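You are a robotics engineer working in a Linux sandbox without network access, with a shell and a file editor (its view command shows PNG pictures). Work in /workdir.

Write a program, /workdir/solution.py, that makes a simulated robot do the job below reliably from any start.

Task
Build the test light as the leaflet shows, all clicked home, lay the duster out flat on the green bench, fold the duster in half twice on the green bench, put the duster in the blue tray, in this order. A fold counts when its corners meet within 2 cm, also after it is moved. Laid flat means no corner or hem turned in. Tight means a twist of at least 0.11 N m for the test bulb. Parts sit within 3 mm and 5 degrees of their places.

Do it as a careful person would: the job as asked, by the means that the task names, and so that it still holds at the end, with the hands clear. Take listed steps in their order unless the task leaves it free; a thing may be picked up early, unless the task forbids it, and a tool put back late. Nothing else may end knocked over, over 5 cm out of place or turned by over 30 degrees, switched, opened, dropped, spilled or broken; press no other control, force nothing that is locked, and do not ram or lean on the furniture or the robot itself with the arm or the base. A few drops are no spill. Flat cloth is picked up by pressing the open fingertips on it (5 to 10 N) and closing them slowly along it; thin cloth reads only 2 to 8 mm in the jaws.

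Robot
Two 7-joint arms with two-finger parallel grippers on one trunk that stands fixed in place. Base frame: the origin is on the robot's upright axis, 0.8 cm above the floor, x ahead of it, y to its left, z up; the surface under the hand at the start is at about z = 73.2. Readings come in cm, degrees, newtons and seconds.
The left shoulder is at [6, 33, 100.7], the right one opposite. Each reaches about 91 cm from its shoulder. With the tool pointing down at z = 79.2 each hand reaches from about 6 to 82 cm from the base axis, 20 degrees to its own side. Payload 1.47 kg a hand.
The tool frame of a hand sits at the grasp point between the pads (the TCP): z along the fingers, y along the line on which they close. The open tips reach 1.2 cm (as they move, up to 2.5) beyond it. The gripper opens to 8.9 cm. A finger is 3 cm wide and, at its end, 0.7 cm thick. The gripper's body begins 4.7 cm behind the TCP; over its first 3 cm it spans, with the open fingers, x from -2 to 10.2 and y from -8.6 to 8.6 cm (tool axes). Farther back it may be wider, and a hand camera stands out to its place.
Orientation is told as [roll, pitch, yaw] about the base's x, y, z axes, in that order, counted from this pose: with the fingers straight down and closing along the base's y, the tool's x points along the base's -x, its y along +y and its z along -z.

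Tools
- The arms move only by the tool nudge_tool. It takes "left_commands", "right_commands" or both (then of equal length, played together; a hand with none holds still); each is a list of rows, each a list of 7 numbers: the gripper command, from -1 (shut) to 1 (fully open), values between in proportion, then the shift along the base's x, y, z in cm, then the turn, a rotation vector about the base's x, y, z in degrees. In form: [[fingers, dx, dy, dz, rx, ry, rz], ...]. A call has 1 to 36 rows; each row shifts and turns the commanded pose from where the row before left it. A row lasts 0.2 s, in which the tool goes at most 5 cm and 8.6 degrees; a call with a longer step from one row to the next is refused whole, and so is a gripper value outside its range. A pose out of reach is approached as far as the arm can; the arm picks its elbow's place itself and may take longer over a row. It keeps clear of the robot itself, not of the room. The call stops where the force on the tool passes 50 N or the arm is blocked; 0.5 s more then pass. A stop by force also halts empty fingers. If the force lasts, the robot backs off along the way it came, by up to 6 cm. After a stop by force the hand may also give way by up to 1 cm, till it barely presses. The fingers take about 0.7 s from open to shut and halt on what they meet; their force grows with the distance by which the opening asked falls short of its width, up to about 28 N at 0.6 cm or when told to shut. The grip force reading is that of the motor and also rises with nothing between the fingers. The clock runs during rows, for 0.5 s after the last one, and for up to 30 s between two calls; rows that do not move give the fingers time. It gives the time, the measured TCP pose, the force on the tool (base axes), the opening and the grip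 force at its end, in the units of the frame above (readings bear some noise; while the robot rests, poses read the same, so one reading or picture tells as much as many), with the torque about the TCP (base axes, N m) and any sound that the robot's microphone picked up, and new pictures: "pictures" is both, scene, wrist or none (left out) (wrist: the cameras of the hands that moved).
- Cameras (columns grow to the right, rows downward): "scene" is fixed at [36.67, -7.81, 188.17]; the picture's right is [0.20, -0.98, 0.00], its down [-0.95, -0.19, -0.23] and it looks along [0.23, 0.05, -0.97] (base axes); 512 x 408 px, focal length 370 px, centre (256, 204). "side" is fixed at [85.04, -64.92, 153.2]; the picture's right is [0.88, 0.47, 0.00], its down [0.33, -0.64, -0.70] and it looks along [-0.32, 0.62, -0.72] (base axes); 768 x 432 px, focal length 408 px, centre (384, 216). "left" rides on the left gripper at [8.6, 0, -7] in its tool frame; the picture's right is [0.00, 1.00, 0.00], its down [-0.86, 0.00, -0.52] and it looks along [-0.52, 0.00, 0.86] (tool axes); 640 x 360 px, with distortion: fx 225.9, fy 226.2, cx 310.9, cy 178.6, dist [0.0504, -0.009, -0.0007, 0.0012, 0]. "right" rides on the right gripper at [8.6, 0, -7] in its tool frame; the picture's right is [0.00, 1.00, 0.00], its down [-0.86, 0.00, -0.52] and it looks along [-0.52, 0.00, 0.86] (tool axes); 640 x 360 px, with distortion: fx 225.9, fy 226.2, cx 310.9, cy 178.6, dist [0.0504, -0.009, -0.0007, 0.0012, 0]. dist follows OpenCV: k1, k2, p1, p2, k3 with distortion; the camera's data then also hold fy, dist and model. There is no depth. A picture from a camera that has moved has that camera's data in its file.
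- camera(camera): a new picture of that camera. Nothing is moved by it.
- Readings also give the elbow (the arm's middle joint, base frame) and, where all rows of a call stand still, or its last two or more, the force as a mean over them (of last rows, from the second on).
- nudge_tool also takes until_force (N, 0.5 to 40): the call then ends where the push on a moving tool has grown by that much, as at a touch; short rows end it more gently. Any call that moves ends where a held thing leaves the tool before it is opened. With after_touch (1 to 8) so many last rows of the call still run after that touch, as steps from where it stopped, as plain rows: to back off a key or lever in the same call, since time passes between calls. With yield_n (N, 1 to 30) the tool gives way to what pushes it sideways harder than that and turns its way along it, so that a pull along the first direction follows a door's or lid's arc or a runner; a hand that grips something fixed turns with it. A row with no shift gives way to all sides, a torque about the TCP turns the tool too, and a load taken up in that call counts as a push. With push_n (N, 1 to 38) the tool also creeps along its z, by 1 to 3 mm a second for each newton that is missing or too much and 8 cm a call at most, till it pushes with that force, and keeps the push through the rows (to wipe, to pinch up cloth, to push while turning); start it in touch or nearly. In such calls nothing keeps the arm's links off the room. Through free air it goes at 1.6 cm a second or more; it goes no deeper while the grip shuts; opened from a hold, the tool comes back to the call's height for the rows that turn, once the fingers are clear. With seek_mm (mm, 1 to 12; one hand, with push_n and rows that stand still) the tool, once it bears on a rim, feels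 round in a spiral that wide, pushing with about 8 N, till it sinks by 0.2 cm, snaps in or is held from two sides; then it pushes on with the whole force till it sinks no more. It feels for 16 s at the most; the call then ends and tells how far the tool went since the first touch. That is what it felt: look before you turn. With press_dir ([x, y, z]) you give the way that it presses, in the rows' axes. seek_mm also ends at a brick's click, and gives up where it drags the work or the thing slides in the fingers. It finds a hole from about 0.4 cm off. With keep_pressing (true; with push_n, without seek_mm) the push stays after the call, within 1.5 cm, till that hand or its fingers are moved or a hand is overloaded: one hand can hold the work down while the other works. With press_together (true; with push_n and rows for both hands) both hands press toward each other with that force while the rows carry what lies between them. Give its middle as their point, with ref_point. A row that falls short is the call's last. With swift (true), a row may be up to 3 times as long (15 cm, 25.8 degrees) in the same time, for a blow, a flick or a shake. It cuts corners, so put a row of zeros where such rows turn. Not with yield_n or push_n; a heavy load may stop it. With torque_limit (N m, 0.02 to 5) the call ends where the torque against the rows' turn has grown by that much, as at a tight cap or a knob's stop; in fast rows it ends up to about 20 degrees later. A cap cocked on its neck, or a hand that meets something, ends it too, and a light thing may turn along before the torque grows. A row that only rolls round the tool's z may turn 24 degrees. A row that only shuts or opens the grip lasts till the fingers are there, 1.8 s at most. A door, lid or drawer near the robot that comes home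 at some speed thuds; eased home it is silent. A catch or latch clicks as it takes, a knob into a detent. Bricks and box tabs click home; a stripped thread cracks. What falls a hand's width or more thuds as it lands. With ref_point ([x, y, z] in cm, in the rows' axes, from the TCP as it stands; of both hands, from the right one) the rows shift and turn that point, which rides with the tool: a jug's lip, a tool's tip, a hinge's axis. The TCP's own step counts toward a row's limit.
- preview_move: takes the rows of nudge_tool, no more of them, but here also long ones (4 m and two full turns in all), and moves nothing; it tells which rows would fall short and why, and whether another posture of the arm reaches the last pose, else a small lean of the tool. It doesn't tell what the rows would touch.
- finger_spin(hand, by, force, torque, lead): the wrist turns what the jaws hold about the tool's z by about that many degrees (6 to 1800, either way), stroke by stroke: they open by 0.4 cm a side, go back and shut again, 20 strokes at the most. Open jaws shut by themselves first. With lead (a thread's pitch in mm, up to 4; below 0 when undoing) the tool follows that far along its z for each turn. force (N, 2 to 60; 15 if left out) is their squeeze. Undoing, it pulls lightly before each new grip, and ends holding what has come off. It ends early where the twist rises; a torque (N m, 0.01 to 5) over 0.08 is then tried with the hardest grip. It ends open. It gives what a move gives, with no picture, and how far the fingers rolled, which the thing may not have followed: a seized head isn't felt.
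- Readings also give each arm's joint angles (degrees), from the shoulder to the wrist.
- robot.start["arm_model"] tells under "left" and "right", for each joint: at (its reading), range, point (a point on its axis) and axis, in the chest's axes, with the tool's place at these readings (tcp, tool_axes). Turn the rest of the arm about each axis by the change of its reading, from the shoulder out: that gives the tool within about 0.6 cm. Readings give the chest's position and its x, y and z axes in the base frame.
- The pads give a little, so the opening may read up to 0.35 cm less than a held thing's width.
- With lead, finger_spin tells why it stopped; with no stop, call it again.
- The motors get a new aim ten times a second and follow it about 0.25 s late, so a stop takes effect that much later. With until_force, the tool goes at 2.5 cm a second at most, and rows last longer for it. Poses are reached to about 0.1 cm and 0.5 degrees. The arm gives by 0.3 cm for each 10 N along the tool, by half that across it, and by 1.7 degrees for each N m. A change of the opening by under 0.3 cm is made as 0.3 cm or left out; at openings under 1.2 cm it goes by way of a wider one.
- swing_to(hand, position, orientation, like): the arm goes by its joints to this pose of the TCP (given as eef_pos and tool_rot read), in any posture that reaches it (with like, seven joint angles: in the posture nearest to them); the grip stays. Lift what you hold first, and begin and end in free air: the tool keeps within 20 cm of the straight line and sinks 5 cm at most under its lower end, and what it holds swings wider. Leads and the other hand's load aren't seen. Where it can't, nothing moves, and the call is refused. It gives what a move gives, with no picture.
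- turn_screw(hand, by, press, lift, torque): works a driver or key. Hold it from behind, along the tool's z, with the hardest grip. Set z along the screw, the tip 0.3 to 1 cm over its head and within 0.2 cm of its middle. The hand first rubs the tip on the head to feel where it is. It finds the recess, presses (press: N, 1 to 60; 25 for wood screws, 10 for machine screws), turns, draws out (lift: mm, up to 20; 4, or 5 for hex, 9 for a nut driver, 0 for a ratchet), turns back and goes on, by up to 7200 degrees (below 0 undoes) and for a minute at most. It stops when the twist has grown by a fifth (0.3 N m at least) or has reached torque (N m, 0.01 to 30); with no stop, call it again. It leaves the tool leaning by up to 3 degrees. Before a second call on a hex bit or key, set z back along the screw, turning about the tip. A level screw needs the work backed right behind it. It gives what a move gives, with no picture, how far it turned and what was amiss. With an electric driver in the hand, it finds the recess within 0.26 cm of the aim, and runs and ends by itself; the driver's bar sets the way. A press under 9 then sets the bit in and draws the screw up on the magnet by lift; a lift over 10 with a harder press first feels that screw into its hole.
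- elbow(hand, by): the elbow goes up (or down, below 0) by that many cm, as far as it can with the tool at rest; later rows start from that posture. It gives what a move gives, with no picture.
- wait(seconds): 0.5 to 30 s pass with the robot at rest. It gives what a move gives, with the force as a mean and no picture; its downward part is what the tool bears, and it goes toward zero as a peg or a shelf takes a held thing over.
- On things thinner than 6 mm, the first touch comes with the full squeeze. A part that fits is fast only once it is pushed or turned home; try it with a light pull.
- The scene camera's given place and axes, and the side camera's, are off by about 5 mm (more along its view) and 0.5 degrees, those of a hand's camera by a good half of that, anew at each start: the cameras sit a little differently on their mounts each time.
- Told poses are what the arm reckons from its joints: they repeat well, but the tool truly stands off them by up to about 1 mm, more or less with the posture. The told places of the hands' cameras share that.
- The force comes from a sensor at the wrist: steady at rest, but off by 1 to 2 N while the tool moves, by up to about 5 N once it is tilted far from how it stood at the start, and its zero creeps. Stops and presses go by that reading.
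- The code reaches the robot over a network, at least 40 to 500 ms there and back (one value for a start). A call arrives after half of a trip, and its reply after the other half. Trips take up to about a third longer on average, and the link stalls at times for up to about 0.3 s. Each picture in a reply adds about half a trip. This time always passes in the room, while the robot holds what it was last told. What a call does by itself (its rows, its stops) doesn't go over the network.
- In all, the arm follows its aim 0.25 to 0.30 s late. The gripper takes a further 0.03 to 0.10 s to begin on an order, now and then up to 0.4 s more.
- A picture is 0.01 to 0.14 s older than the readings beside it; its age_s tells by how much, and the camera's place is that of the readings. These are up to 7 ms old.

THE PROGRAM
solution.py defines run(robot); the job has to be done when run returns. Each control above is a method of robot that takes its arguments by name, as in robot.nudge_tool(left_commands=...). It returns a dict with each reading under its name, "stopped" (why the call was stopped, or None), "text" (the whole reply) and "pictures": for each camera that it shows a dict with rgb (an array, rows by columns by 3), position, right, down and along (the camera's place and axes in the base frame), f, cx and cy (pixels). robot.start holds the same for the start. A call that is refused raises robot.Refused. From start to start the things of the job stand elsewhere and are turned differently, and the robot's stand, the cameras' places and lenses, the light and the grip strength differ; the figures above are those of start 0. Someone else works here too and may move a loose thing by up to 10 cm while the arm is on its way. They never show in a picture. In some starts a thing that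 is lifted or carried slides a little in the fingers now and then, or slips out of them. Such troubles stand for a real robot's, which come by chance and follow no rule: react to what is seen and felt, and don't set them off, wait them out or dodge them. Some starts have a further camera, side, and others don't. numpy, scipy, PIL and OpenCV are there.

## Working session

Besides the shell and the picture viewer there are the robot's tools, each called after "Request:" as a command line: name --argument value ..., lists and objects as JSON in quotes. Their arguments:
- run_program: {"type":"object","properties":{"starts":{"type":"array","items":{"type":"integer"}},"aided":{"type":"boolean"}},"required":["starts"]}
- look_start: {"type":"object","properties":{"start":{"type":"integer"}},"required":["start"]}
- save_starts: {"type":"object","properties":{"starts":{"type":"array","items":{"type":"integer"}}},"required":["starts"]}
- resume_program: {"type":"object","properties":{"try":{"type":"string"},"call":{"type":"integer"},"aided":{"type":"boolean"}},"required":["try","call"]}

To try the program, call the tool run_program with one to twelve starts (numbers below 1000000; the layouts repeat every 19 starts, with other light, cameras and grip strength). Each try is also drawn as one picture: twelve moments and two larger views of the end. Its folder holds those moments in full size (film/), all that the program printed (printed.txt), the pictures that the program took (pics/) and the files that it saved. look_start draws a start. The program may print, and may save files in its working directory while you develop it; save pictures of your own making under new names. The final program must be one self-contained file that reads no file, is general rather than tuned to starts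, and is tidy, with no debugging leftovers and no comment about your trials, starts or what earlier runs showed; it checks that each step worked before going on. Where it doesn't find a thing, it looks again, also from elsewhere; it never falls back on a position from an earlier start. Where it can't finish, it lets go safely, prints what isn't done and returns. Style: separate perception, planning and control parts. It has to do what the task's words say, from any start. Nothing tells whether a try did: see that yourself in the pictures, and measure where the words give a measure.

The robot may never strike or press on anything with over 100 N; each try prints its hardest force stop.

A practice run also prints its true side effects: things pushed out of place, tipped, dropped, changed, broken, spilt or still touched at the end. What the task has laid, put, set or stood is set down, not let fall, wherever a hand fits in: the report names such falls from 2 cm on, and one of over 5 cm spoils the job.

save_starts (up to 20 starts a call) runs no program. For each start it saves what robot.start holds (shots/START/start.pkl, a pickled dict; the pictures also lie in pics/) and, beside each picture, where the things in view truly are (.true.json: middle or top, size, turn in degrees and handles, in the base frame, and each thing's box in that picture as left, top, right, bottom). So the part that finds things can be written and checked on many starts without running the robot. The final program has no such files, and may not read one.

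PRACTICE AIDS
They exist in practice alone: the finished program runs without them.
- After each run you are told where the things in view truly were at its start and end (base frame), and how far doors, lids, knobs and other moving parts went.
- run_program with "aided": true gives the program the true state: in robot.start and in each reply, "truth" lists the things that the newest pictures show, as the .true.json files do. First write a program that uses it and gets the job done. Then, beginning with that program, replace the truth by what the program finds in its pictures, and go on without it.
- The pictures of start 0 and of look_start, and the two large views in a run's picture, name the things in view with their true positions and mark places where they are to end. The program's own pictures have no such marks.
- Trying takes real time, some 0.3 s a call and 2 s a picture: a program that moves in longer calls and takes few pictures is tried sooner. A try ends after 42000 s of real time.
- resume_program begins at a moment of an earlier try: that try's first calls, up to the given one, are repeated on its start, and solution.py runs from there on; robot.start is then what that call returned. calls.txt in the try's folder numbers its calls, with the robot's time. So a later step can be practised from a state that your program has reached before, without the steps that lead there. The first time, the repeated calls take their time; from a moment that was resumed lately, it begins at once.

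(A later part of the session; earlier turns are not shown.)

Request:
run_program --starts '[1,2,3,4,5,7,12,16]' --aided true

```text
start 1: the program ran to its end; ended at 1346 s after 676 calls; force stops 0; side effects: none; picture: runs/123_start1/film.png
truly, at the start (base frame, cm): skirt ring middle [32.5, 29.6, 75.0], turned 155.0 degrees; bulb holder middle [39.8, 10.4, 76.1], turned 42.0 degrees; test bulb middle [64.1, 24.6, 75.9], turned -124.0 degrees; switch module middle [37.6, 18.4, 75.2], turned -50.0 degrees; fuse bridge middle [62.9, 5.2, 74.8], turned -92.0 degrees; pilot neon middle [51.8, 34.4, 74.8], turned 148.0 degrees; probe terminal middle [70.4, 7.7, 74.8], turned -98.0 degrees; duster middle [41.4, 54.1, 75.7], its own corners [[33.3, 58.2, 74.1], [37.4, 51.0, 74.2], [43.9, 49.3, 77.6], [49.5, 61.7, 74.3]], 31% lying open; green bench top [61.6, 4.1, 74.1], turned -86.0 degrees; blue tray top [41.5, 76.4, 74.5], turned -86.0 degrees; solder reel middle [49.0, -8.8, 78.4], turned -86.0 degrees; folded beige shorts middle [45.9, -11.6, 76.5], turned -85.0 degrees; folded beige shorts middle [44.2, -13.2, 74.8], turned -87.0 degrees; red tape middle [43.1, -17.7, 78.2], turned -86.0 degrees; dish middle [67.9, -13.5, 75.2], turned -86.0 degrees; blue tray middle [41.5, 76.4, 75.5], turned -86.0 degrees
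truly, at the end (base frame, cm): skirt ring middle [47.5, 26.9, 79.0], turned -115.0 degrees; bulb holder middle [47.5, 26.9, 78.3], turned 132.0 degrees; test bulb middle [47.5, 26.9, 82.0], turned 112.0 degrees; switch module middle [47.9, 21.2, 77.4], turned -86.0 degrees; fuse bridge middle [50.3, 16.1, 77.4], turned -86.0 degrees; pilot neon middle [46.2, 17.6, 77.3], turned -36.0 degrees; probe terminal middle [46.4, 14.6, 77.4], turned -53.0 degrees; duster middle [35.3, 42.5, 74.2], its own corners [[47.7, 57.2, 74.1], [20.7, 54.2, 73.7], [22.9, 27.6, 73.0], [49.5, 31.2, 74.2]], 94% lying open; green bench top [61.6, 4.1, 74.1], turned -86.0 degrees; blue tray top [41.5, 76.4, 74.5], turned -86.0 degrees; red tape middle [43.1, -17.7, 78.2], turned -86.0 degrees; solder reel middle [49.0, -8.8, 78.4], turned -86.0 degrees; folded beige shorts middle [45.9, -11.6, 76.5], turned -85.0 degrees; folded beige shorts middle [44.2, -13.2, 74.8], turned -87.0 degrees; blue tray middle [41.5, 76.4, 75.5], turned -86.0 degrees; dish middle [67.9, -13.5, 75.2], turned -86.0 degrees
The test bulb: it has moved; looking again.
The duster: the arm falls short; looking again.
Stopped because stopped in row 2 (left hand): the arm was blocked (upper arm on the other arm); the commanded pose is now the measured one. Not done: lay the duster flat, fold it twice and put it in the tray.

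start 2: the program ran to its end; ended at 1314 s after 656 calls; force stops 0; side effects: wl duster on the floor; picture: runs/123_start2/film.png
truly, at the start (base frame, cm): skirt ring middle [35.4, -9.8, 74.5], turned -144.0 degrees; bulb holder middle [39.5, 15.2, 75.6], turned -82.0 degrees; test bulb middle [35.4, 6.1, 75.5], turned 133.0 degrees; switch module middle [51.9, 8.6, 74.8], turned 60.0 degrees; fuse bridge middle [45.9, 11.0, 74.3], turned 31.0 degrees; pilot neon middle [69.4, -6.5, 74.3], turned -53.0 degrees; probe terminal middle [60.6, 12.5, 74.3], turned 27.0 degrees; duster middle [56.8, 24.1, 75.3], its own corners [[51.5, 32.8, 73.7], [51.4, 22.5, 73.7], [57.3, 19.0, 77.2], [66.0, 29.5, 73.7]], 30% lying open; green bench top [62.1, -21.7, 73.6], turned -93.0 degrees; blue tray top [50.8, 52.5, 74.0], turned -93.0 degrees; solder reel middle [48.0, -33.0, 77.9], turned -93.0 degrees; folded beige shorts middle [44.7, -35.4, 76.0], turned -92.0 degrees; blue tray middle [50.8, 52.5, 75.0], turned -93.0 degrees; folded beige shorts middle [42.7, -36.8, 74.4], turned -94.0 degrees; red tape middle [41.1, -41.1, 77.8], turned -93.0 degrees
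truly, at the end (base frame, cm): skirt ring middle [50.8, 2.6, 78.5], turned -62.0 degrees; bulb holder middle [50.9, 2.6, 77.8], turned 4.0 degrees; test bulb middle [50.9, 2.6, 81.6], turned -146.0 degrees; switch module middle [50.5, -3.1, 77.0], turned -93.0 degrees; fuse bridge middle [52.3, -8.4, 76.9], turned 87.0 degrees; pilot neon middle [48.4, -6.4, 76.9], turned -80.0 degrees; probe terminal middle [48.2, -9.4, 76.9], turned -106.0 degrees; duster middle [28.8, 31.5, 0.6], its own corners [[19.3, 44.4, -0.3], [20.4, 31.3, -0.1], [25.1, 14.0, 1.9], [38.9, 33.7, -0.3]], 37% lying open; green bench top [62.1, -21.7, 73.6], turned -93.0 degrees; blue tray top [50.8, 52.5, 74.0], turned -93.0 degrees; red tape middle [41.1, -41.1, 77.8], turned -93.0 degrees; solder reel middle [48.0, -33.0, 77.9], turned -93.0 degrees; folded beige shorts middle [44.7, -35.4, 76.0], turned -92.0 degrees; folded beige shorts middle [42.7, -36.8, 74.4], turned -94.0 degrees; blue tray middle [50.8, 52.5, 75.0], turned -93.0 degrees; dish middle [66.2, -39.9, 74.7], turned -93.0 degrees
The duster: its hem wasn't caught; looking again.
The duster: there is no room to drag it; looking again.
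Stopped because the duster is nowhere to be seen. Not done: lay the duster flat, fold it twice and put it in the tray.

start 3: the program ran to its end; ended at 1253 s after 775 calls; force stops 0; side effects: none; picture: runs/123_start3/film.png
truly, at the start (base frame, cm): skirt ring middle [58.5, -18.9, 75.1], turned 69.0 degrees; bulb holder middle [63.5, 11.7, 76.2], turned -37.0 degrees; test bulb middle [75.1, 2.7, 76.0], turned 40.0 degrees; switch module middle [65.4, -0.3, 75.3], turned 173.0 degrees; fuse bridge middle [55.7, -10.9, 74.9], turned -163.0 degrees; pilot neon middle [52.4, -5.1, 74.9], turned -121.0 degrees; probe terminal middle [82.8, -27.8, 74.9], turned 73.0 degrees; duster middle [67.5, 21.6, 76.1], its own corners [[64.5, 31.3, 74.2], [61.4, 21.5, 74.3], [67.3, 20.0, 77.4], [77.1, 22.6, 74.4]], 27% lying open; green bench top [80.2, -28.3, 74.2], turned -97.0 degrees; blue tray top [74.4, 46.5, 74.6], turned -97.0 degrees; folded beige shorts middle [61.8, -40.7, 76.6], turned -96.0 degrees; solder reel middle [65.3, -38.6, 78.5], turned -97.0 degrees; folded beige shorts middle [59.7, -41.9, 74.9], turned -98.0 degrees; red tape middle [57.8, -46.2, 78.3], turned -97.0 degrees
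truly, at the end (base frame, cm): skirt ring middle [70.7, -3.2, 79.1], turned 22.0 degrees; bulb holder middle [70.7, -3.2, 78.4], turned -90.0 degrees; test bulb middle [70.7, -3.2, 82.1], turned -168.0 degrees; switch module middle [70.0, -8.9, 77.5], turned -97.0 degrees; fuse bridge middle [71.3, -14.4, 77.5], turned 83.0 degrees; pilot neon middle [67.6, -12.1, 77.4], turned 99.0 degrees; probe terminal middle [67.2, -15.1, 77.5], turned -27.0 degrees; duster middle [75.5, 46.5, 74.9], its own corners [[68.2, 40.3, 74.8], [67.9, 41.5, 74.7], [68.1, 41.2, 74.6], [68.1, 41.5, 74.9]], 26% lying open; green bench top [80.2, -28.3, 74.2], turned -97.0 degrees; blue tray top [74.4, 46.5, 74.6], turned -97.0 degrees; red tape middle [57.8, -46.2, 78.3], turned -97.0 degrees; folded beige shorts middle [61.8, -40.7, 76.6], turned -96.0 degrees; folded beige shorts middle [59.7, -41.9, 74.9], turned -98.0 degrees; solder reel middle [65.3, -38.6, 78.5], turned -97.0 degrees; blue tray middle [74.4, 46.5, 75.6], turned -97.0 degrees
The fuse bridge: it isn't in the fingers; looking again.

start 4: the program ran to its end; ended at 1908 s after 1077 calls; force stops 0; side effects: none; picture: runs/123_start4/film.png
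truly, at the start (base frame, cm): skirt ring middle [35.9, -24.2, 75.1], turned 78.0 degrees; bulb holder middle [42.2, 2.9, 76.2], turned -35.0 degrees; test bulb middle [66.7, 3.6, 76.2], turned 118.0 degrees; switch module middle [43.8, -22.6, 75.4], turned 171.0 degrees; fuse bridge middle [38.2, -12.1, 74.9], turned -1.0 degrees; pilot neon middle [37.5, -6.5, 74.9], turned 15.0 degrees; probe terminal middle [57.4, -13.9, 74.9], turned 80.0 degrees; duster middle [56.2, 17.5, 76.0], its own corners [[49.1, 25.4, 74.5], [50.8, 15.9, 74.4], [56.4, 13.4, 77.7], [62.1, 22.8, 74.3]], 27% lying open; green bench top [63.7, -33.4, 74.2], turned -93.0 degrees; blue tray top [51.9, 40.6, 74.6], turned -93.0 degrees; solder reel middle [49.6, -44.8, 78.6], turned -93.0 degrees; folded beige shorts middle [46.3, -47.3, 76.7], turned -91.0 degrees; folded beige shorts middle [44.3, -48.7, 75.0], turned -94.0 degrees; red tape middle [42.8, -53.0, 78.4], turned -93.0 degrees; dish middle [67.9, -51.7, 75.3], turned -93.0 degrees
truly, at the end (base frame, cm): skirt ring middle [52.3, -9.3, 79.1], turned 162.0 degrees; bulb holder middle [52.2, -9.3, 78.4], turned 47.0 degrees; test bulb middle [52.2, -9.3, 82.2], turned 121.0 degrees; switch module middle [52.0, -14.9, 77.6], turned 87.0 degrees; fuse bridge middle [53.7, -20.3, 77.6], turned 87.0 degrees; pilot neon middle [49.8, -18.3, 77.5], turned -91.0 degrees; probe terminal middle [49.7, -21.3, 77.6], turned -162.0 degrees; duster middle [41.3, 15.7, 74.6], its own corners [[44.3, 30.9, 74.3], [35.3, 25.8, 74.6], [36.9, 2.6, 75.0], [54.7, 8.2, 74.6]], 54% lying open; green bench top [63.7, -33.4, 74.2], turned -93.0 degrees; blue tray top [51.9, 40.6, 74.6], turned -93.0 degrees; red tape middle [42.8, -53.0, 78.4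], turned -93.0 degrees; blue tray middle [51.9, 40.6, 75.6], turned -93.0 degrees; folded beige shorts middle [46.3, -47.3, 76.7], turned -91.0 degrees; solder reel middle [49.6, -44.8, 78.6], turned -93.0 degrees; folded beige shorts middle [44.3, -48.7, 75.0], turned -94.0 degrees; dish middle [67.9, -51.7, 75.3], turned -93.0 degrees
The probe terminal: stopped (right hand): the held thing left the tool; the commanded pose is now the measured one; looking again.
The duster: it doesn't lie as it should; looking again.
Stopped because the duster won't take its shape. Not done: lay the duster flat, fold it twice and put it in the tray.

start 5: the program ran to its end; ended at 2057 s after 896 calls; force stops 0; side effects: none; picture: runs/123_start5/film.png
truly, at the start (base frame, cm): skirt ring middle [34.1, -12.0, 74.2], turned -160.0 degrees; bulb holder middle [29.0, -4.1, 75.3], turned -80.0 degrees; test bulb middle [33.4, 5.0, 75.2], turned -70.0 degrees; switch module middle [57.0, -8.7, 74.5], turned -85.0 degrees; fuse bridge middle [56.2, 11.4, 74.0], turned 114.0 degrees; pilot neon middle [35.3, -5.8, 74.0], turned -128.0 degrees; probe terminal middle [56.9, -20.8, 74.0], turned -84.0 degrees; duster middle [44.5, 18.4, 75.1], its own corners [[37.2, 25.3, 75.2], [37.8, 15.9, 73.4], [40.6, 6.2, 76.1], [52.0, 22.4, 73.4]], 33% lying open; green bench top [56.7, -27.3, 73.3], turned -94.0 degrees; blue tray top [46.3, 47.0, 73.7], turned -94.0 degrees; solder reel middle [42.4, -38.4, 77.6], turned -94.0 degrees; leaflet middle [73.6, -11.8, 86.6], turned -103.0 degrees; blue tray middle [46.3, 47.0, 74.7], turned -94.0 degrees; folded beige shorts middle [39.0, -40.8, 75.7], turned -92.0 degrees; folded beige shorts middle [37.1, -42.1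, 74.1], turned -95.0 degrees; red tape middle [35.4, -46.5, 77.5], turned -94.0 degrees
truly, at the end (base frame, cm): skirt ring middle [45.7, -2.9, 78.2], turned -86.0 degrees; bulb holder middle [45.7, -2.9, 77.5], turned -16.0 degrees; test bulb middle [45.7, -2.9, 81.3], turned 118.0 degrees; switch module middle [45.3, -8.5, 76.7], turned -95.0 degrees; fuse bridge middle [47.0, -14.0, 76.6], turned 86.0 degrees; pilot neon middle [43.1, -11.9, 76.6], turned 160.0 degrees; probe terminal middle [42.9, -14.9, 76.6], turned -117.0 degrees; duster middle [47.9, 21.8, 73.4], its own corners [[36.7, 37.5, 73.4], [31.9, 11.1, 73.7], [58.5, 5.5, 73.4], [63.5, 32.6, 73.4]], 98% lying open; green bench top [56.7, -27.3, 73.3], turned -94.0 degrees; blue tray top [46.3, 47.0, 73.7], turned -94.0 degrees; red tape middle [35.4, -46.5, 77.5], turned -94.0 degrees; solder reel middle [42.4, -38.4, 77.6], turned -94.0 degrees; blue tray middle [46.3, 47.0, 74.7], turned -94.0 degrees; folded beige shorts middle [39.0, -40.8, 75.7], turned -92.0 degrees; folded beige shorts middle [37.1, -42.1, 74.1], turned -95.0 degrees; dish middle [60.5, -45.6, 74.4], turned -94.0 degrees
Stopped because the duster won't take its shape. Not done: lay the duster flat, fold it twice and put it in the tray.

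start 7: the program ran to its end; ended at 1944 s after 905 calls; force stops 0; side effects: none; picture: runs/123_start7/film.png
truly, at the start (base frame, cm): skirt ring middle [37.2, 1.5, 74.5], turned 119.0 degrees; bulb holder middle [36.5, -6.6, 75.6], turned 66.0 degrees; test bulb middle [56.5, -0.3, 75.5], turned -125.0 degrees; switch module middle [43.1, -7.6, 74.8], turned 42.0 degrees; fuse bridge middle [68.3, -15.0, 74.3], turned 59.0 degrees; pilot neon middle [60.3, -22.5, 74.3], turned -152.0 degrees; probe terminal middle [60.8, -13.8, 74.3], turned -110.0 degrees; duster middle [45.6, 19.7, 75.5], its own corners [[35.0, 22.8, 73.7], [42.5, 15.8, 73.7], [50.0, 7.5, 74.9], [48.8, 27.8, 73.8]], 32% lying open; green bench top [67.4, -26.0, 73.6], turned -79.0 degrees; blue tray top [39.1, 43.4, 74.0], turned -79.0 degrees; solder reel middle [56.4, -40.3, 77.9], turned -79.0 degrees; folded beige shorts middle [53.7, -43.4, 76.0], turned -78.0 degrees; folded beige shorts middle [52.1, -45.2, 74.4], turned -81.0 degrees; red tape middle [51.6, -49.8, 77.8], turned -79.0 degrees; dish middle [75.7, -42.7, 74.7], turned -79.0 degrees; blue tray middle [39.1, 43.4, 75.0], turned -79.0 degrees
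truly, at the end (base frame, cm): skirt ring middle [50.7, -5.0, 78.5], turned -152.0 degrees; bulb holder middle [50.7, -5.0, 77.8], turned 156.0 degrees; test bulb middle [50.7, -5.0, 81.5], turned 95.0 degrees; switch module middle [51.8, -10.6, 77.0], turned 101.0 degrees; fuse bridge middle [54.8, -15.5, 76.9], turned 100.0 degrees; pilot neon middle [50.5, -14.4, 76.9], turned 75.0 degrees; probe terminal middle [51.1, -17.4, 76.9], turned -50.0 degrees; duster middle [45.6, 19.3, 73.7], its own corners [[31.2, 31.7, 73.7], [32.3, 5.5, 73.8], [59.6, 5.6, 73.7], [59.0, 33.2, 74.0]], 99% lying open; green bench top [67.4, -26.0, 73.6], turned -79.0 degrees; blue tray top [39.1, 43.4, 74.0], turned -79.0 degrees; blue tray middle [39.1, 43.4, 75.0], turned -79.0 degrees; red tape middle [51.6, -49.8, 77.8], turned -79.0 degrees; folded beige shorts middle [53.7, -43.4, 76.0], turned -78.0 degrees; folded beige shorts middle [52.1, -45.2, 74.4], turned -81.0 degrees; solder reel middle [56.4, -40.3, 77.9], turned -79.0 degrees
Stopped because the duster won't take its shape. Not done: lay the duster flat, fold it twice and put it in the tray.

start 12: the program ran to its end; ended at 2371 s after 1068 calls; force stops 0; side effects: none; picture: runs/123_start12/film.png
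truly, at the start (base frame, cm): skirt ring middle [38.7, -24.3, 74.6], turned -28.0 degrees; bulb holder middle [60.7, -13.9, 75.7], turned -117.0 degrees; test bulb middle [69.2, -13.1, 75.6], turned 78.0 degrees; switch module middle [48.0, -17.3, 74.9], turned -175.0 degrees; fuse bridge middle [55.5, 4.9, 74.4], turned 29.0 degrees; pilot neon middle [69.2, -2.9, 74.4], turned -84.0 degrees; probe terminal middle [38.8, -2.8, 74.4], turned 172.0 degrees; duster middle [53.1, 16.5, 75.4], its own corners [[43.3, 20.3, 73.8], [48.2, 11.2, 73.8], [52.7, 5.4, 73.8], [59.4, 22.8, 73.9]], 35% lying open; green bench top [69.0, -25.7, 73.7], turned -79.0 degrees; blue tray top [40.4, 43.6, 74.1], turned -79.0 degrees; solder reel middle [58.0, -40.0, 78.0], turned -79.0 degrees; folded beige shorts middle [55.2, -43.2, 76.1], turned -78.0 degrees; blue tray middle [40.4, 43.6, 75.1], turned -79.0 degrees; folded beige shorts middle [53.7, -45.0, 74.5], turned -81.0 degrees; red tape middle [53.2, -49.6, 77.9], turned -79.0 degrees
truly, at the end (base frame, cm): skirt ring middle [52.2, -4.8, 78.6], turned 60.0 degrees; bulb holder middle [52.2, -4.8, 77.9], turned -29.0 degrees; test bulb middle [52.2, -4.8, 81.7], turned 106.0 degrees; switch module middle [53.3, -10.4, 77.1], turned -79.0 degrees; fuse bridge middle [56.2, -15.2, 77.0], turned 101.0 degrees; pilot neon middle [52.0, -14.2, 77.0], turned -69.0 degrees; probe terminal middle [52.5, -17.1, 77.0], turned -91.0 degrees; duster middle [47.7, 19.4, 73.8], its own corners [[33.1, 32.0, 73.8], [34.4, 5.4, 74.1], [61.6, 5.9, 74.2], [60.4, 33.3, 73.9]], 98% lying open; green bench top [69.0, -25.7, 73.7], turned -79.0 degrees; blue tray top [40.4, 43.6, 74.1], turned -79.0 degrees; red tape middle [53.2,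 -49.6, 77.9], turned -79.0 degrees; blue tray middle [40.4, 43.6, 75.1], turned -79.0 degrees; folded beige shorts middle [55.2, -43.2, 76.1], turned -78.0 degrees; solder reel middle [58.0, -40.0, 78.0], turned -79.0 degrees; folded beige shorts middle [53.7, -45.0, 74.5], turned -81.0 degrees; dish middle [77.3, -42.4, 74.8], turned -79.0 degrees
The fuse bridge: the fingers met something; looking again.
Stopped because the duster won't take its shape. Not done: lay the duster flat, fold it twice and put it in the tray.

start 16: the program ran to its end; ended at 1945 s after 968 calls; force stops 0; side effects: none; picture: runs/123_start16/film.png
truly, at the start (base frame, cm): skirt ring middle [36.4, 0.4, 75.1], turned -64.0 degrees; bulb holder middle [54.6, 24.3, 76.2], turned 142.0 degrees; test bulb middle [41.4, 13.3, 76.1], turned 180.0 degrees; switch module middle [35.3, 30.5, 75.4], turned 71.0 degrees; fuse bridge middle [44.9, 21.2, 74.9], turned 59.0 degrees; pilot neon middle [65.0, 25.9, 74.9], turned 72.0 degrees; probe terminal middle [67.9, 19.6, 74.9], turned -24.0 degrees; duster middle [48.5, 39.1, 75.8], its own corners [[38.8, 40.5, 74.3], [46.3, 34.9, 74.3], [50.8, 37.5, 77.3], [50.8, 50.3, 74.5]], 29% lying open; green bench top [67.2, -4.9, 74.2], turned -78.0 degrees; blue tray top [36.8, 63.7, 74.6], turned -78.0 degrees; solder reel middle [56.6, -19.5, 78.6], turned -78.0 degrees; folded beige shorts middle [54.0, -22.7, 76.6], turned -76.0 degrees; folded beige shorts middle [52.5, -24.5, 75.0], turned -79.0 degrees; red tape middle [52.1, -29.2, 78.4], turned -78.0 degrees; blue tray middle [36.8, 63.7, 75.6], turned -78.0 degrees
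truly, at the end (base frame, cm): skirt ring middle [50.0, 15.6, 79.1], turned 26.0 degrees; bulb holder middle [50.0, 15.6, 78.4], turned -128.0 degrees; test bulb middle [50.0, 15.6, 82.2], turned 119.0 degrees; switch module middle [51.2, 10.0, 77.6], turned -78.0 degrees; fuse bridge middle [54.3, 5.3, 77.5], turned -78.0 degrees; pilot neon middle [50.0, 6.2, 77.5], turned 83.0 degrees; probe terminal middle [50.6, 3.3, 77.5], turned 44.0 degrees; duster middle [45.3, 40.7, 74.4], its own corners [[33.3, 25.3, 74.3], [60.2, 29.0, 74.5], [56.8, 56.3, 74.3], [30.0, 51.9, 74.4]], 98% lying open; green bench top [67.2, -4.9, 74.2], turned -78.0 degrees; blue tray top [36.8, 63.7, 74.6], turned -78.0 degrees; red tape middle [52.1, -29.2, 78.4], turned -78.0 degrees; blue tray middle [36.8, 63.7, 75.6], turned -78.0 degrees; folded beige shorts middle [54.0, -22.7, 76.6], turned -76.0 degrees; folded beige shorts middle [52.5, -24.5, 75.0], turned -79.0 degrees; solder reel middle [56.6, -19.5, 78.6], turned -78.0 degrees; dish middle [76.0, -21.4, 75.3], turned -78.0 degrees
Stopped because the duster won't take its shape. Not done: lay the duster flat, fold it twice and put it in the tray.
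```

```bash
cd /workdir; ./cl.sh 123
```

```text
== 123_start1 31 50 60 81 95 96 96 #655
 at edge #663 -24.4 34.2 0.2 -24.3 7.3 -0.  0.9 0.9 4. 
 #664 SHORT right hand out of reach approached as far as the arm can: row 3 row 3: the arm would meet the other arm; short by 0.4 cm and 3.0 degrees
 #666 SHORT right hand out of reach approached as far as the arm can: row 1 row 1: the arm would meet the other arm; short by 1.9 cm and 3.0 degrees
 #667 SHORT right hand out of reach approached as far as the arm can: row 6 row 6: the arm would meet the other arm; short by 0.8 cm and 1.0 degrees
PRINT #667 The duster: the arm falls short; looking again.
 #670 SHORT right hand out of reach approached as far as the arm can: row 1 row 1: the arm would meet the other arm; short by 0.5 cm and 0.0 degrees | the left upper
 # 671 nudge_tool STOPPED stopped in row 2 left hand: the arm was blocked upper arm on the other arm; the commanded pose is now the measured one
PRINT #671 Stopped because stopped in row 2 left hand: the arm was blocked upper arm on the other arm; the commanded pose is now the measured one. Not done: lay the d
 # 673 swing_to was refused: it found no way there; nothing moved
== 123_start12 36 51 66 76 96 97 97 97 98 98 98 96 98 98 98 97 98 98 98 97 98 98 98 97 98 98 98 97 98 98 98 97 98 98 98 97 98 98 98 97 98 98 98 97 98 #1061
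PRINT #1066 Stopped because the duster wont take its shape. Not done: lay the duster flat fold it twice and put it in the tray.
== 123_start16 29 41 47 49 85 91 95 97 98 97 98 98 98 97 97 98 98 97 98 98 98 97 98 98 98 97 98 98 99 98 98 98 98 98 98 98 98 98 98 98 99 98 98 98 98 #961
PRINT #966 Stopped because the duster wont take its shape. Not done: lay the duster flat fold it twice and put it in the tray.
== 123_start2 30 47 43 58 85 96 97 67 67 #622
 at edge #590 -24. 16.7 -0.6 -24.2 -10.5 0.2 -0.4 1.4 4.8
 scoop #594 right 0.17 y-10 z 3.4 1.1  2.2 -0. 0.5
 scoop #600 left 0.0 y15 z 4.5 1.1  1.2 4.9 12.5
PRINT #601 The duster: its hem wasnt caught; looking again.
PRINT #616 The duster: there is no room to drag it; looking again.
PRINT #655 Stopped because the duster is nowhere to be seen. Not done: lay the duster flat fold it twice and put it in the tray.
== 123_start3 27 65 90 95 97 #678
 at edge #686 -24.3 40.2 -0.1 -24.2 13.3 -0.3 1.1 0. 4. 
 scoop #690 right 0.15 y15 z 3.5  0.4 -0. 0.5
 scoop #696 left 0.15 y39 z 4.5 3.4  1.1 -0.1 0.3
 hem #703 1. 0. -0.5 -0.3 -0.2 0.2 true -0.8 13.5 0.0 -0.4 -13.6 0.0  1.2 -0. 0.3  0.4 -0. 0.5
 land 0.15 lean30
look 3 #713 f1 0.91 v110 1 a1.00 -10.9 27.  13.3 13.6 27.4 27.8 -7.0 -6.9 -6.8 -6.9 13.8 -13.0 -13.9 13.4 0.1 0.1 0.0 0.0
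look 3 #725 f1 0.81 v112 1 a0.99 -10.1 30.  13.4 13.6 27.5 27.5 -6.8 -6.8 -6.8 -6.7 14.0 -13.0 -13.8 13.6 -0.5 0.1 0.0 -0.4 oh1.6/1.2
 scoop #731 left 0.2 y30 z 3.2 2.2 -6.3 -1.8 1.3
 hem #735 -1. 0. -0.4 -0.1 -0.7 0.4 true -1.3 -6.6 0.1 -0.5 -6.6 0.0
 land 0.2 lean24
look 3 #741 f2 1.21 v116 1 a1.02 -15.2 30.1 13.9 13.6 13.8 13.5 -6.7 -6.7 -6.7 -6.8 -7.0 -5.8 -6.5 -6.0 0.2 0.1 0.0 0.3 oh-0.4/-13.2
look 3 #753 f2 1.36 v118 1 a1.03 -17.2 28.  14.2 13.8 13.8 13.5 -6.9 -6.9 -6.9 -7.1 -7.0 -5.7 -6.5 -5.8 0.1 -0.3 -0.7 0.2 oh1.6/1.5
 scoop #762 left 0.33 y28 z 3.5 3.2 2.7 1.6 -5.5 -1.2 1.2
 land 0.33 lean30
look 3 #771 f2 1.24 v122 1 a1.01 -1. 55.2 13.9 13.7 13.7 13.5 -6.7 -7.1 -6.9 -6.9 -7.1 -6.0 -6.2 -5.9 0.6 0.5 0.4 0.7
== 123_start4 27 41 41 67 82 89 96 55 54 55 54 55 53 55 52 55 53 55 53 55 53 55 53 55 53 55 53 55 53 56 53 55 53 56 53 55 53 56 54 56 53 56 54 56 54 #1070
 at edge #684 -24.5 30.3 0.1 -24.3 3.4 0.8 0.6 0.1 2.6
 scoop #688 right 0.15 y5 z 3.3 2.4 -0.7 -0.1 0.6
 scoop #694 left 0.15 y29 z 5.3 4.3 2.4  0.6 -0. -1.6
PRINT #701 The duster: it doesnt lie as it should; looking again.
PRINT #1075 Stopped because the duster wont take its shape. Not done: lay the duster flat fold it twice and put it in the tray.
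== 123_start5 33 58 85 95 98 97 97 97 98 97 98 97 98 98 98 97 98 98 98 96 98 98 98 97 98 98 98 97 98 98 98 97 98 98 98 97 98 98 98 97 98 98 98 97 98 #889
PRINT #894 Stopped because the duster wont take its shape. Not done: lay the duster flat fold it twice and put it in the tray.
== 123_start7 32 49 74 72 97 97 97 97 98 98 98 98 98 98 99 98 99 98 99 97 98 98 98 98 99 98 99 98 99 98 99 98 99 98 99 98 99 99 99 98 99 99 99 98 99 #898
PRINT #903 Stopped because the duster wont take its shape. Not done: lay the duster flat fold it twice and put it in the tray.
```

```bash
cd /workdir && cat dev/tile.py; ls runs/123_start4/v | sed -n '108,122p' | tr '\n' ' '; grep -n 'look 4 #67' runs/123_start4/log.txt; python - <<'E'
import sys; sys.path.insert(0,'dev')
from lib import *
ims=[cv2.imread(f) for k in (2,4) for f in sorted(glob.glob(f'runs/123_start{k}/shot*'))]
V=[loadv(f) for f in sorted(glob.glob('runs/123_start4/v/*'))]; V=[v for v in V if 694<v.d['call']<712][:3]
row=np.hstack([cv2.resize(v.rgb[...,::-1],(356,200),interpolation=cv2.INTER_AREA) for v in V])
cv2.imwrite('m.png',np.vstack([np.hstack(ims),row]))
E
```

```text
import sys,glob,cv2,numpy as np
ims=[cv2.imread(f) for f in sorted(glob.glob(sys.argv[1]))]; n=int(sys.argv[2]) if len(sys.argv)>2 else 4
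h,w=ims[0].shape[:2]; ims=[cv2.resize(m,(w,h)) for m in ims]; ims+=[0*ims[0]]*(-len(ims)%n)
cv2.imwrite('/workdir/m.png',np.vstack([np.hstack(ims[i:i+n]) for i in range(0,len(ims),n)]))
107_neon.pkl 108_neon.pkl 109_neon.pkl 110_neon.pkl 111_neon.pkl 112_neon.pkl 113_neon.pkl 114_neon.pkl 115_neon.pkl 116_neon.pkl 117_neon.pkl 118_neon.pkl 119_neon.pkl 120_neon.pkl 121_neon.pkl 130:1121 look 4 #676 f0 0.96 v111 1 a0.97 [-5.8 25.2] 
```

View /workdir/m.png

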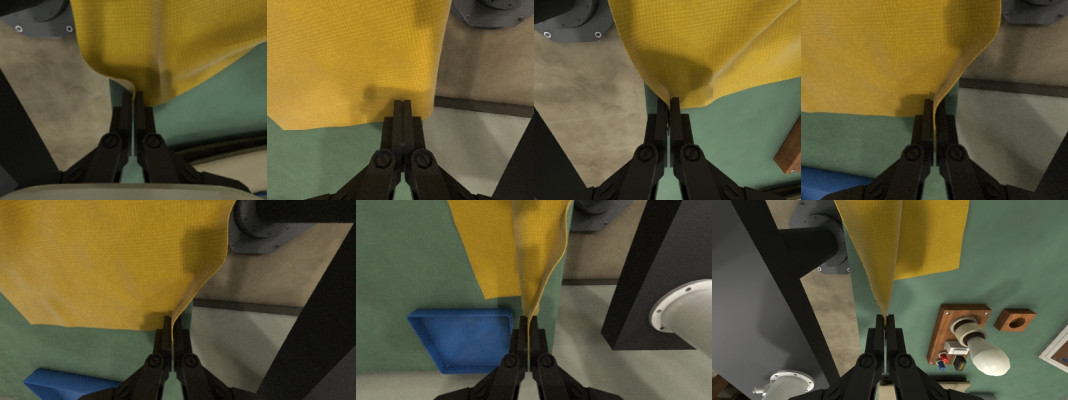

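```bash
cd /workdir && cat > /tmp/t4.py <<'E'
import sys; sys.path.insert(0,'dev'); from fold0 import *
C,S=setup(5); a=C.left.arm; print(a.low,a.high,length(np.diff(a.points,axis=0)).round(1))
for k in (5,7):
    C,S=setup(k); sp=edge_space(S,C.hands); h=C.left
    for y,roll in ((35.6,0),(35.6,14),(35.6,28),(31,14),(42.5,-14),(42.5,-28)):
      for lean in (14,):
        T=Carry.SCOOP.copy(); T[:4,2]=lean
        P=hem_poses(np.array([-24.2,y,0]),BACK,-90 if roll>=0 else 90,T,np.array([0,roll]))
        q,ok=h.arm.solve(h.frame@P)
        print(k,y,roll,lean,ok.astype(int),q[1].round(),sp.strain(h,P).max().round(1),sp.clearance(P,8.8).min().round(1),sp.elbow_room(h,q).min().round())
E
python /tmp/t4.py
```

```text
[-175. -116. -175.   -3. -175.  -95. -175.] [175. 118. 175. 181. 175. 178. 175.] [ 0.  29.3  5.2 35.1  0.  12.3]
5 35.6 0 14 [0 0 0 0 0 0 0] [  1.  -6.  15. 189.   5. -17. -83.] inf 2.4 26.0
5 35.6 14 14 [0 1 1 0 0 0 0] [  3.  -9.   7. 176. -91.  14.   5.] inf 2.1 22.0
5 35.6 28 14 [0 1 1 1 1 1 1] [ 32.  -3.  -0. 172. -71.  33.   6.] inf -2.1 21.0
5 31 14 14 [0 1 1 1 0 0 0] [ 23.  -7.   3. 174. -76.  18.   5.] inf 2.3 20.0
5 42.5 -14 14 [0 1 1 0 0 0 0] [ -3.  -8.  -5. 176.  84.  16.  -5.] inf 1.2 25.0
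5 42.5 -28 14 [1 1 1 1 1 1 1] [-29.  -2.   1. 170.  67.  34.  -6.] inf -2.1 19.0
7 35.6 0 14 [0 1 1 0 0 0 0] [  6.  -9.  18. 177. -82.   5.  26.] inf 2.0 -0.0
7 35.6 14 14 [1 1 1 1 1 1 1] [ 43.  -6.  -0. 172. -50.  26.  11.] inf 2.3 4.0
7 35.6 28 14 [1 1 1 1 1 1 1] [ 55.   4.  -2. 161. -38.  42.   8.] inf -2.1 10.0
7 31 14 14 [1 1 1 1 1 1 1] [ 51.  -0.  -1. 164. -43.  28.  11.] inf 2.3 8.0
7 42.5 -14 14 [0 0 0 0 0 0 0] [ 53.  -6. -64. 197. -18. -30. 106.] inf -1.2 6.0
7 42.5 -28 14 [0 0 0 0 0 0 0] [ 11. -20.  -6. 187. 113.  22.  -5.] inf -2.1 11.0
```

View /workdir/shots/7/pics/000_scene.png

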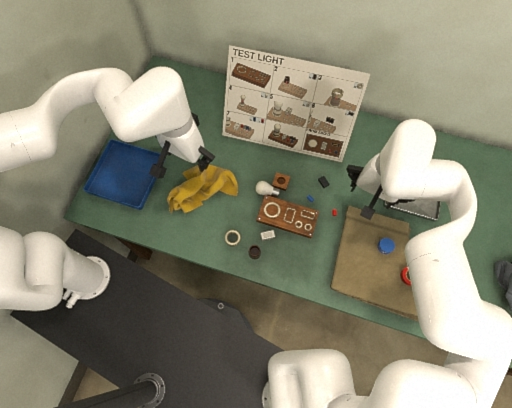

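```bash
cd /workdir && cat > dev/t_near.py <<'E'
LIMIT[0]=300
def run(robot):
    c=Workcell(Link(robot)); c.find_bench(); F=true_frame(shot_truth(start_id())); h=c.left; c.left.frame=c.right.frame=F; sp=c.scene.space()
    for y,lean,roll in ((29,16,16),(30,14,10),(30,12,0),(33,14,10),(35.6,14,10),(35.6,12,0)):
        T=Carry.SCOOP.copy(); T[:,2]*=lean/20; T[1:3,1]=-1.2
        P=hem_poses(np.array([-24.2,y,0]),BACK,-90,T,np.array([0,roll])); out=[]
        try:
            A=pose_of((-10,28,16),attitude(-90)); h.swing(A,h.arm.solve(h.frame@A[None])[0][0])
            for p in P[[0,1,3,6]]:
                h.move(p,opening=8.8,step=2); q=h.read('joint angles'); out.append('%d/%.0f'%(q[3],68.7-apply(inverse(F),h.arm.chain(q[None])[1][0,2:6])[:,1].max()))
                if extra(c.link.reading): out.append(extra(c.link.reading)[60:170]); break
            h.move(raised(h.pose,6),A)
        except Mishap as e: out.append(str(e)[:90])
        log(y,lean,roll,*out,q[:3].round(),h.arm.solve(h.frame@P[6:])[0][0,:3].round())
E
./build.sh dev/t_near.py
```

```text
(no output)
```

Request:
run_program --starts '[5,7,16]' --aided true

```text
start 5: the program ran to its end; ended at 55 s after 25 calls; force stops 0; side effects: none; picture: runs/124_start5/film.png
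truly, at the start (base frame, cm): skirt ring middle [34.1, -12.0, 74.2], turned -160.0 degrees; bulb holder middle [29.0, -4.1, 75.3], turned -80.0 degrees; test bulb middle [33.4, 5.0, 75.2], turned -70.0 degrees; switch module middle [57.0, -8.7, 74.5], turned -85.0 degrees; fuse bridge middle [56.2, 11.4, 74.0], turned 114.0 degrees; pilot neon middle [35.3, -5.8, 74.0], turned -128.0 degrees; probe terminal middle [56.9, -20.8, 74.0], turned -84.0 degrees; duster middle [44.5, 18.4, 75.1], its own corners [[37.2, 25.3, 75.2], [37.8, 15.9, 73.4], [40.6, 6.2, 76.1], [52.0, 22.4, 73.4]], 33% lying open; green bench top [56.7, -27.3, 73.3], turned -94.0 degrees; blue tray top [46.3, 47.0, 73.7], turned -94.0 degrees; solder reel middle [42.4, -38.4, 77.6], turned -94.0 degrees; leaflet middle [73.6, -11.8, 86.6], turned -103.0 degrees; blue tray middle [46.3, 47.0, 74.7], turned -94.0 degrees; folded beige shorts middle [39.0, -40.8, 75.7], turned -92.0 degrees; folded beige shorts middle [37.1, -42.1, 74.1], turned -95.0 degrees; red tape middle [35.4, -46.5, 77.5], turned -94.0 degrees
truly, at the end (base frame, cm): skirt ring middle [34.1, -12.0, 74.2], turned -160.0 degrees; bulb holder middle [29.0, -4.1, 75.3], turned -80.0 degrees; test bulb middle [33.4, 5.0, 75.2], turned -70.0 degrees; switch module middle [57.0, -8.7, 74.5], turned -85.0 degrees; fuse bridge middle [56.2, 11.4, 74.0], turned 114.0 degrees; pilot neon middle [35.3, -5.8, 74.0], turned -128.0 degrees; probe terminal middle [56.9, -20.8, 74.0], turned -84.0 degrees; duster middle [44.5, 18.4, 75.1], its own corners [[37.2, 25.3, 75.2], [37.8, 15.9, 73.4], [40.6, 6.2, 76.1], [52.0, 22.4, 73.4]], 33% lying open; green bench top [56.7, -27.3, 73.3], turned -94.0 degrees; blue tray top [46.3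, 47.0, 73.7], turned -94.0 degrees; red tape middle [35.4, -46.5, 77.5], turned -94.0 degrees; solder reel middle [42.4, -38.4, 77.6], turned -94.0 degrees; folded beige shorts middle [39.0, -40.8, 75.7], turned -92.0 degrees; folded beige shorts middle [37.1, -42.1, 74.1], turned -95.0 degrees; blue tray middle [46.3, 47.0, 74.7], turned -94.0 degrees; dish middle [60.5, -45.6, 74.4], turned -94.0 degrees

start 7: the program ran to its end; ended at 64 s after 37 calls; force stops 0; side effects: none; picture: runs/124_start7/film.png
truly, at the start (base frame, cm): skirt ring middle [37.2, 1.5, 74.5], turned 119.0 degrees; bulb holder middle [36.5, -6.6, 75.6], turned 66.0 degrees; test bulb middle [56.5, -0.3, 75.5], turned -125.0 degrees; switch module middle [43.1, -7.6, 74.8], turned 42.0 degrees; fuse bridge middle [68.3, -15.0, 74.3], turned 59.0 degrees; pilot neon middle [60.3, -22.5, 74.3], turned -152.0 degrees; probe terminal middle [60.8, -13.8, 74.3], turned -110.0 degrees; duster middle [45.6, 19.7, 75.5], its own corners [[35.0, 22.8, 73.7], [42.5, 15.8, 73.7], [50.0, 7.5, 74.9], [48.8, 27.8, 73.8]], 32% lying open; green bench top [67.4, -26.0, 73.6], turned -79.0 degrees; blue tray top [39.1, 43.4, 74.0], turned -79.0 degrees; solder reel middle [56.4, -40.3, 77.9], turned -79.0 degrees; folded beige shorts middle [53.7, -43.4, 76.0], turned -78.0 degrees; folded beige shorts middle [52.1, -45.2, 74.4], turned -81.0 degrees; red tape middle [51.6, -49.8, 77.8], turned -79.0 degrees; dish middle [75.7, -42.7, 74.7], turned -79.0 degrees; blue tray middle [39.1, 43.4, 75.0], turned -79.0 degrees
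truly, at the end (base frame, cm): skirt ring middle [37.2, 1.5, 74.5], turned 119.0 degrees; bulb holder middle [36.5, -6.6, 75.6], turned 66.0 degrees; test bulb middle [56.5, -0.3, 75.5], turned -125.0 degrees; switch module middle [43.1, -7.6, 74.8], turned 42.0 degrees; fuse bridge middle [68.3, -15.0, 74.3], turned 59.0 degrees; pilot neon middle [60.3, -22.5, 74.3], turned -152.0 degrees; probe terminal middle [60.8, -13.8, 74.3], turned -110.0 degrees; duster middle [45.6, 19.7, 75.5], its own corners [[35.0, 22.8, 73.7], [42.5, 15.8, 73.7], [50.0, 7.5, 74.9], [48.8, 27.8, 73.8]], 32% lying open; green bench top [67.4, -26.0, 73.6], turned -79.0 degrees; blue tray top [39.1, 43.4, 74.0], turned -79.0 degrees; red tape middle [51.6, -49.8, 77.8], turned -79.0 degrees; blue tray middle [39.1, 43.4, 75.0], turned -79.0 degrees; folded beige shorts middle [53.7, -43.4, 76.0], turned -78.0 degrees; folded beige shorts middle [52.1, -45.2, 74.4], turned -81.0 degrees; solder reel middle [56.4, -40.3, 77.9], turned -79.0 degrees

start 16: the program ran to its end; ended at 53 s after 23 calls; force stops 0; side effects: none; picture: runs/124_start16/film.png
truly, at the start (base frame, cm): skirt ring middle [36.4, 0.4, 75.1], turned -64.0 degrees; bulb holder middle [54.6, 24.3, 76.2], turned 142.0 degrees; test bulb middle [41.4, 13.3, 76.1], turned 180.0 degrees; switch module middle [35.3, 30.5, 75.4], turned 71.0 degrees; fuse bridge middle [44.9, 21.2, 74.9], turned 59.0 degrees; pilot neon middle [65.0, 25.9, 74.9], turned 72.0 degrees; probe terminal middle [67.9, 19.6, 74.9], turned -24.0 degrees; duster middle [48.5, 39.1, 75.8], its own corners [[38.8, 40.5, 74.3], [46.3, 34.9, 74.3], [50.8, 37.5, 77.3], [50.8, 50.3, 74.5]], 29% lying open; green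 bench top [67.2, -4.9, 74.2], turned -78.0 degrees; blue tray top [36.8, 63.7, 74.6], turned -78.0 degrees; solder reel middle [56.6, -19.5, 78.6], turned -78.0 degrees; folded beige shorts middle [54.0, -22.7, 76.6], turned -76.0 degrees; folded beige shorts middle [52.5, -24.5, 75.0], turned -79.0 degrees; red tape middle [52.1, -29.2, 78.4], turned -78.0 degrees; blue tray middle [36.8, 63.7, 75.6], turned -78.0 degrees
truly, at the end (base frame, cm): skirt ring middle [36.4, 0.4, 75.1], turned -64.0 degrees; bulb holder middle [54.6, 24.3, 76.2], turned 142.0 degrees; test bulb middle [41.4, 13.3, 76.1], turned 180.0 degrees; switch module middle [35.3, 30.5, 75.4], turned 71.0 degrees; fuse bridge middle [44.9, 21.2, 74.9], turned 59.0 degrees; pilot neon middle [65.0, 25.9, 74.9], turned 72.0 degrees; probe terminal middle [67.9, 19.6, 74.9], turned -24.0 degrees; duster middle [48.5, 39.1, 75.8], its own corners [[38.8, 40.5, 74.3], [46.3, 34.9, 74.3], [50.8, 37.5, 77.3], [50.8, 50.3, 74.5]], 29% lying open; green bench top [67.2, -4.9, 74.2], turned -78.0 degrees; blue tray top [36.8, 63.7, 74.6], turned -78.0 degrees; red tape middle [52.1, -29.2, 78.4], turned -78.0 degrees; folded beige shorts middle [54.0, -22.7, 76.6], turned -76.0 degrees; folded beige shorts middle [52.5, -24.5, 75.0], turned -79.0 degrees; solder reel middle [56.6, -19.5, 78.6], turned -78.0 degrees; blue tray middle [36.8, 63.7, 75.6], turned -78.0 degrees; dish middle [76.0, -21.4, 75.3], turned -78.0 degrees
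```

```bash
cd /workdir && ./lg.sh 124 9 200
```

```text
29 16 16 181/9 w 9 row 9: joint 4 at its end 1 is at the shoulder; short by 1.5 cm and 3.0 degrees  71. -112. -67.  11. -39. -0.
30 14 10 181/10 w 8 row 8: joint 2 4 at its end 1 is at the shoulder; short by 2.0 cm and 2.0 degrees  59. -116. -68.  2. -47. -0.
30 12 0 181/12 w 7 row 7: joint 4 at its end 1 is at the shoulder; short by 0.6 cm and 1.0 degrees  40. -108. -70.  -8. -51. -0.
33 14 10 181/13 w 7 row 7: joint 4 at its end 1 is at the shoulder; short by 1.4 cm and 2.0 degrees  35. -86. -56.  -8. -51. -1.
35.6 14 10 181/13 w 7 row 7: joint 2 4 at its end 1 is at the shoulder; short by 1.1 cm and 1.0 degrees  41. -116. -69. -18. -51. -1.
35.6 12 0 181/17 w 8 row 8: joint 2 4 at its end 1 is at the shoulder; short by 0.5 cm and 1.0 degrees  24. -116. -75. -26. -47. 0.
30 14 10 180/20 175/29 176/27 177/25  35. -22. -7.  30. -21. 1.
 # 19 nudge_tool STOPPED stopped in row 3 left hand: the arm was blocked forearm on something outside; the commanded pose is now the measured one
30 12 0 stopped in row 3 left hand: the arm was blocked forearm on something outside; the comm  35. -22. -7.  25. -25. 0.
 # 21 nudge_tool STOPPED stopped in row 7 left hand: the arm was blocked; the commanded pose is now the measured one
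33 14 10 stopped in row 7 left hand: the arm was blocked; the commanded pose is now the measured  35. -22. -7.  22. -25. 1.
 # 23 nudge_tool STOPPED stopped in row 1 left hand: the arm was blocked; the commanded pose is now the measured one
35.6 14 10 stopped in row 1 left hand: the arm was blocked; the commanded pose is now the measured  35. -22. -7.  15. -28. 1.
 # 25 nudge_tool STOPPED stopped in row 1 left hand: the arm was blocked; the commanded pose is now the measured one
35.6 12 0 stopped in row 1 left hand: the arm was blocked; the commanded pose is now the measured  35. -22. -7.  11. -30. 0.
29 16 16 161/13 159/18 159/16 158/16 26. -5. 27. 54. -4. -1.
30 14 10 167/10 166/17 165/15 165/14  26. -11. 24.  49. -10. -0.
30 12 0 175/8 173/17 173/14 173/12  32. -16. 14.  43. -16. 0.
33 14 10 172/8 171/16 171/14 170/12  28. -17. 20.  45. -15. -0.
35.6 14 10 177/6 176/15 176/12 175/11  28. -22. 17.  41. -21. 0.
 # 37 nudge_tool STOPPED stopped in row 9 left hand: the arm was blocked forearm on something outside; the commanded pose is now the measured one
35.6 12 0 stopped in row 9 left hand: the arm was blocked forearm on something outside; the comm  28. -22. 17.  35. -28. 0.
```

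```bash
cd /workdir && head -1 runs/124_start5/log.txt | cut -c1-200; cat > /tmp/t5.py <<'E'
import sys; sys.path.insert(0,'dev'); from fold0 import *
for k in (1,2,4,5,6,7,8,11,12,13,16):
    C,S=setup(k); sp=edge_space(S,C.hands); h=C.left; o=[]
    for y,lean,roll,az in ((29.5,14,0,-90),(29.5,16,16,-90),(29.5,18,22,-90),(33,16,16,-90),(36,14,0,-90),(36,16,16,-90),(43,14,0,-90),(43,16,-16,-90),(43,16,-16,90)):
        T=Carry.SCOOP.copy(); T[:,2]*=lean/20; T[1:3,1]=-1.4; T[0,1]=2
        P=hem_poses(np.array([-24.2,y,0]),BACK,az,T,np.array([0,roll]))
        q,ok=h.arm.solve(h.frame@P)
        o.append('%s%3d/%2d/%.1f'%(' ' if ok.all() else '!',q[:,3].max(),sp.elbow_room(h,q).min(),sp.clearance(P,8.8).min()))
    print('%2d'%k,*o)
E
python /tmp/t5.py
```

```text
  19 29 16 16 178/25 173/29 172/28 172/26 [ 35. -16.   4.] [ 38. -16.  -0.]
 1 !180/43/2.8 !190/45/1.6 !192/43/0.7 !186/42/3.0 !169/38/3.0 !182/40/3.0 !157/31/1.1 !145/24/0.9  145/24/0.9
 2 !182/33/3.0  175/32/3.0  173/31/2.4 !177/33/3.0 !183/31/3.0 !178/31/3.0 !178/28/1.1 !169/23/0.9  169/23/0.9
 4  168/20/3.0  159/20/3.0  156/21/2.4  163/20/3.0  175/20/3.0  167/19/3.0 !179/22/1.1 !174/21/0.9  174/21/0.9
 5 !187/24/2.8 !177/23/2.6  173/23/2.1 !181/23/2.3 !192/27/2.8 !185/25/2.2 !190/26/1.1 !182/23/0.9 !182/23/0.9
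 6  171/19/3.0  161/20/3.0  158/21/2.4  166/19/3.0 !179/19/3.0  170/19/3.0 !183/21/1.1 !178/20/0.9 !178/20/0.9
 7  173/ 9/3.0  161/12/3.0  156/15/2.4  167/10/3.0 !186/ 4/2.5  173/ 7/2.6 !202/-1/-0.6 !206/ 1/-2.0 !206/ 2/-2.0
 8 !177/25/3.0  168/24/3.0  165/25/2.4  172/25/3.0 !182/26/3.0  174/25/3.0 !182/23/1.1 !175/23/0.9  175/23/0.9
11  166/27/3.0  158/27/3.0  156/27/2.4  161/27/3.0  170/25/3.0  163/27/3.0  169/25/1.1  163/22/0.9  163/22/0.9
12  172/10/3.0  160/13/3.0  155/15/2.4  166/10/3.0 !184/ 6/3.0  171/ 8/3.0 !196/ 3/0.7 !203/ 5/-0.8 !203/ 5/-0.8
13  176/29/3.0  169/28/3.0  167/28/2.4  172/29/3.0 !179/31/3.0  174/30/3.0  176/26/1.1 !169/23/0.9  169/23/0.9
16 !202/32/0.9 !193/25/1.5 !189/24/1.6 !201/27/0.7 !198/33/0.1 !202/31/0.3 !188/29/0.5 !176/23/0.4  176/23/0.4
```

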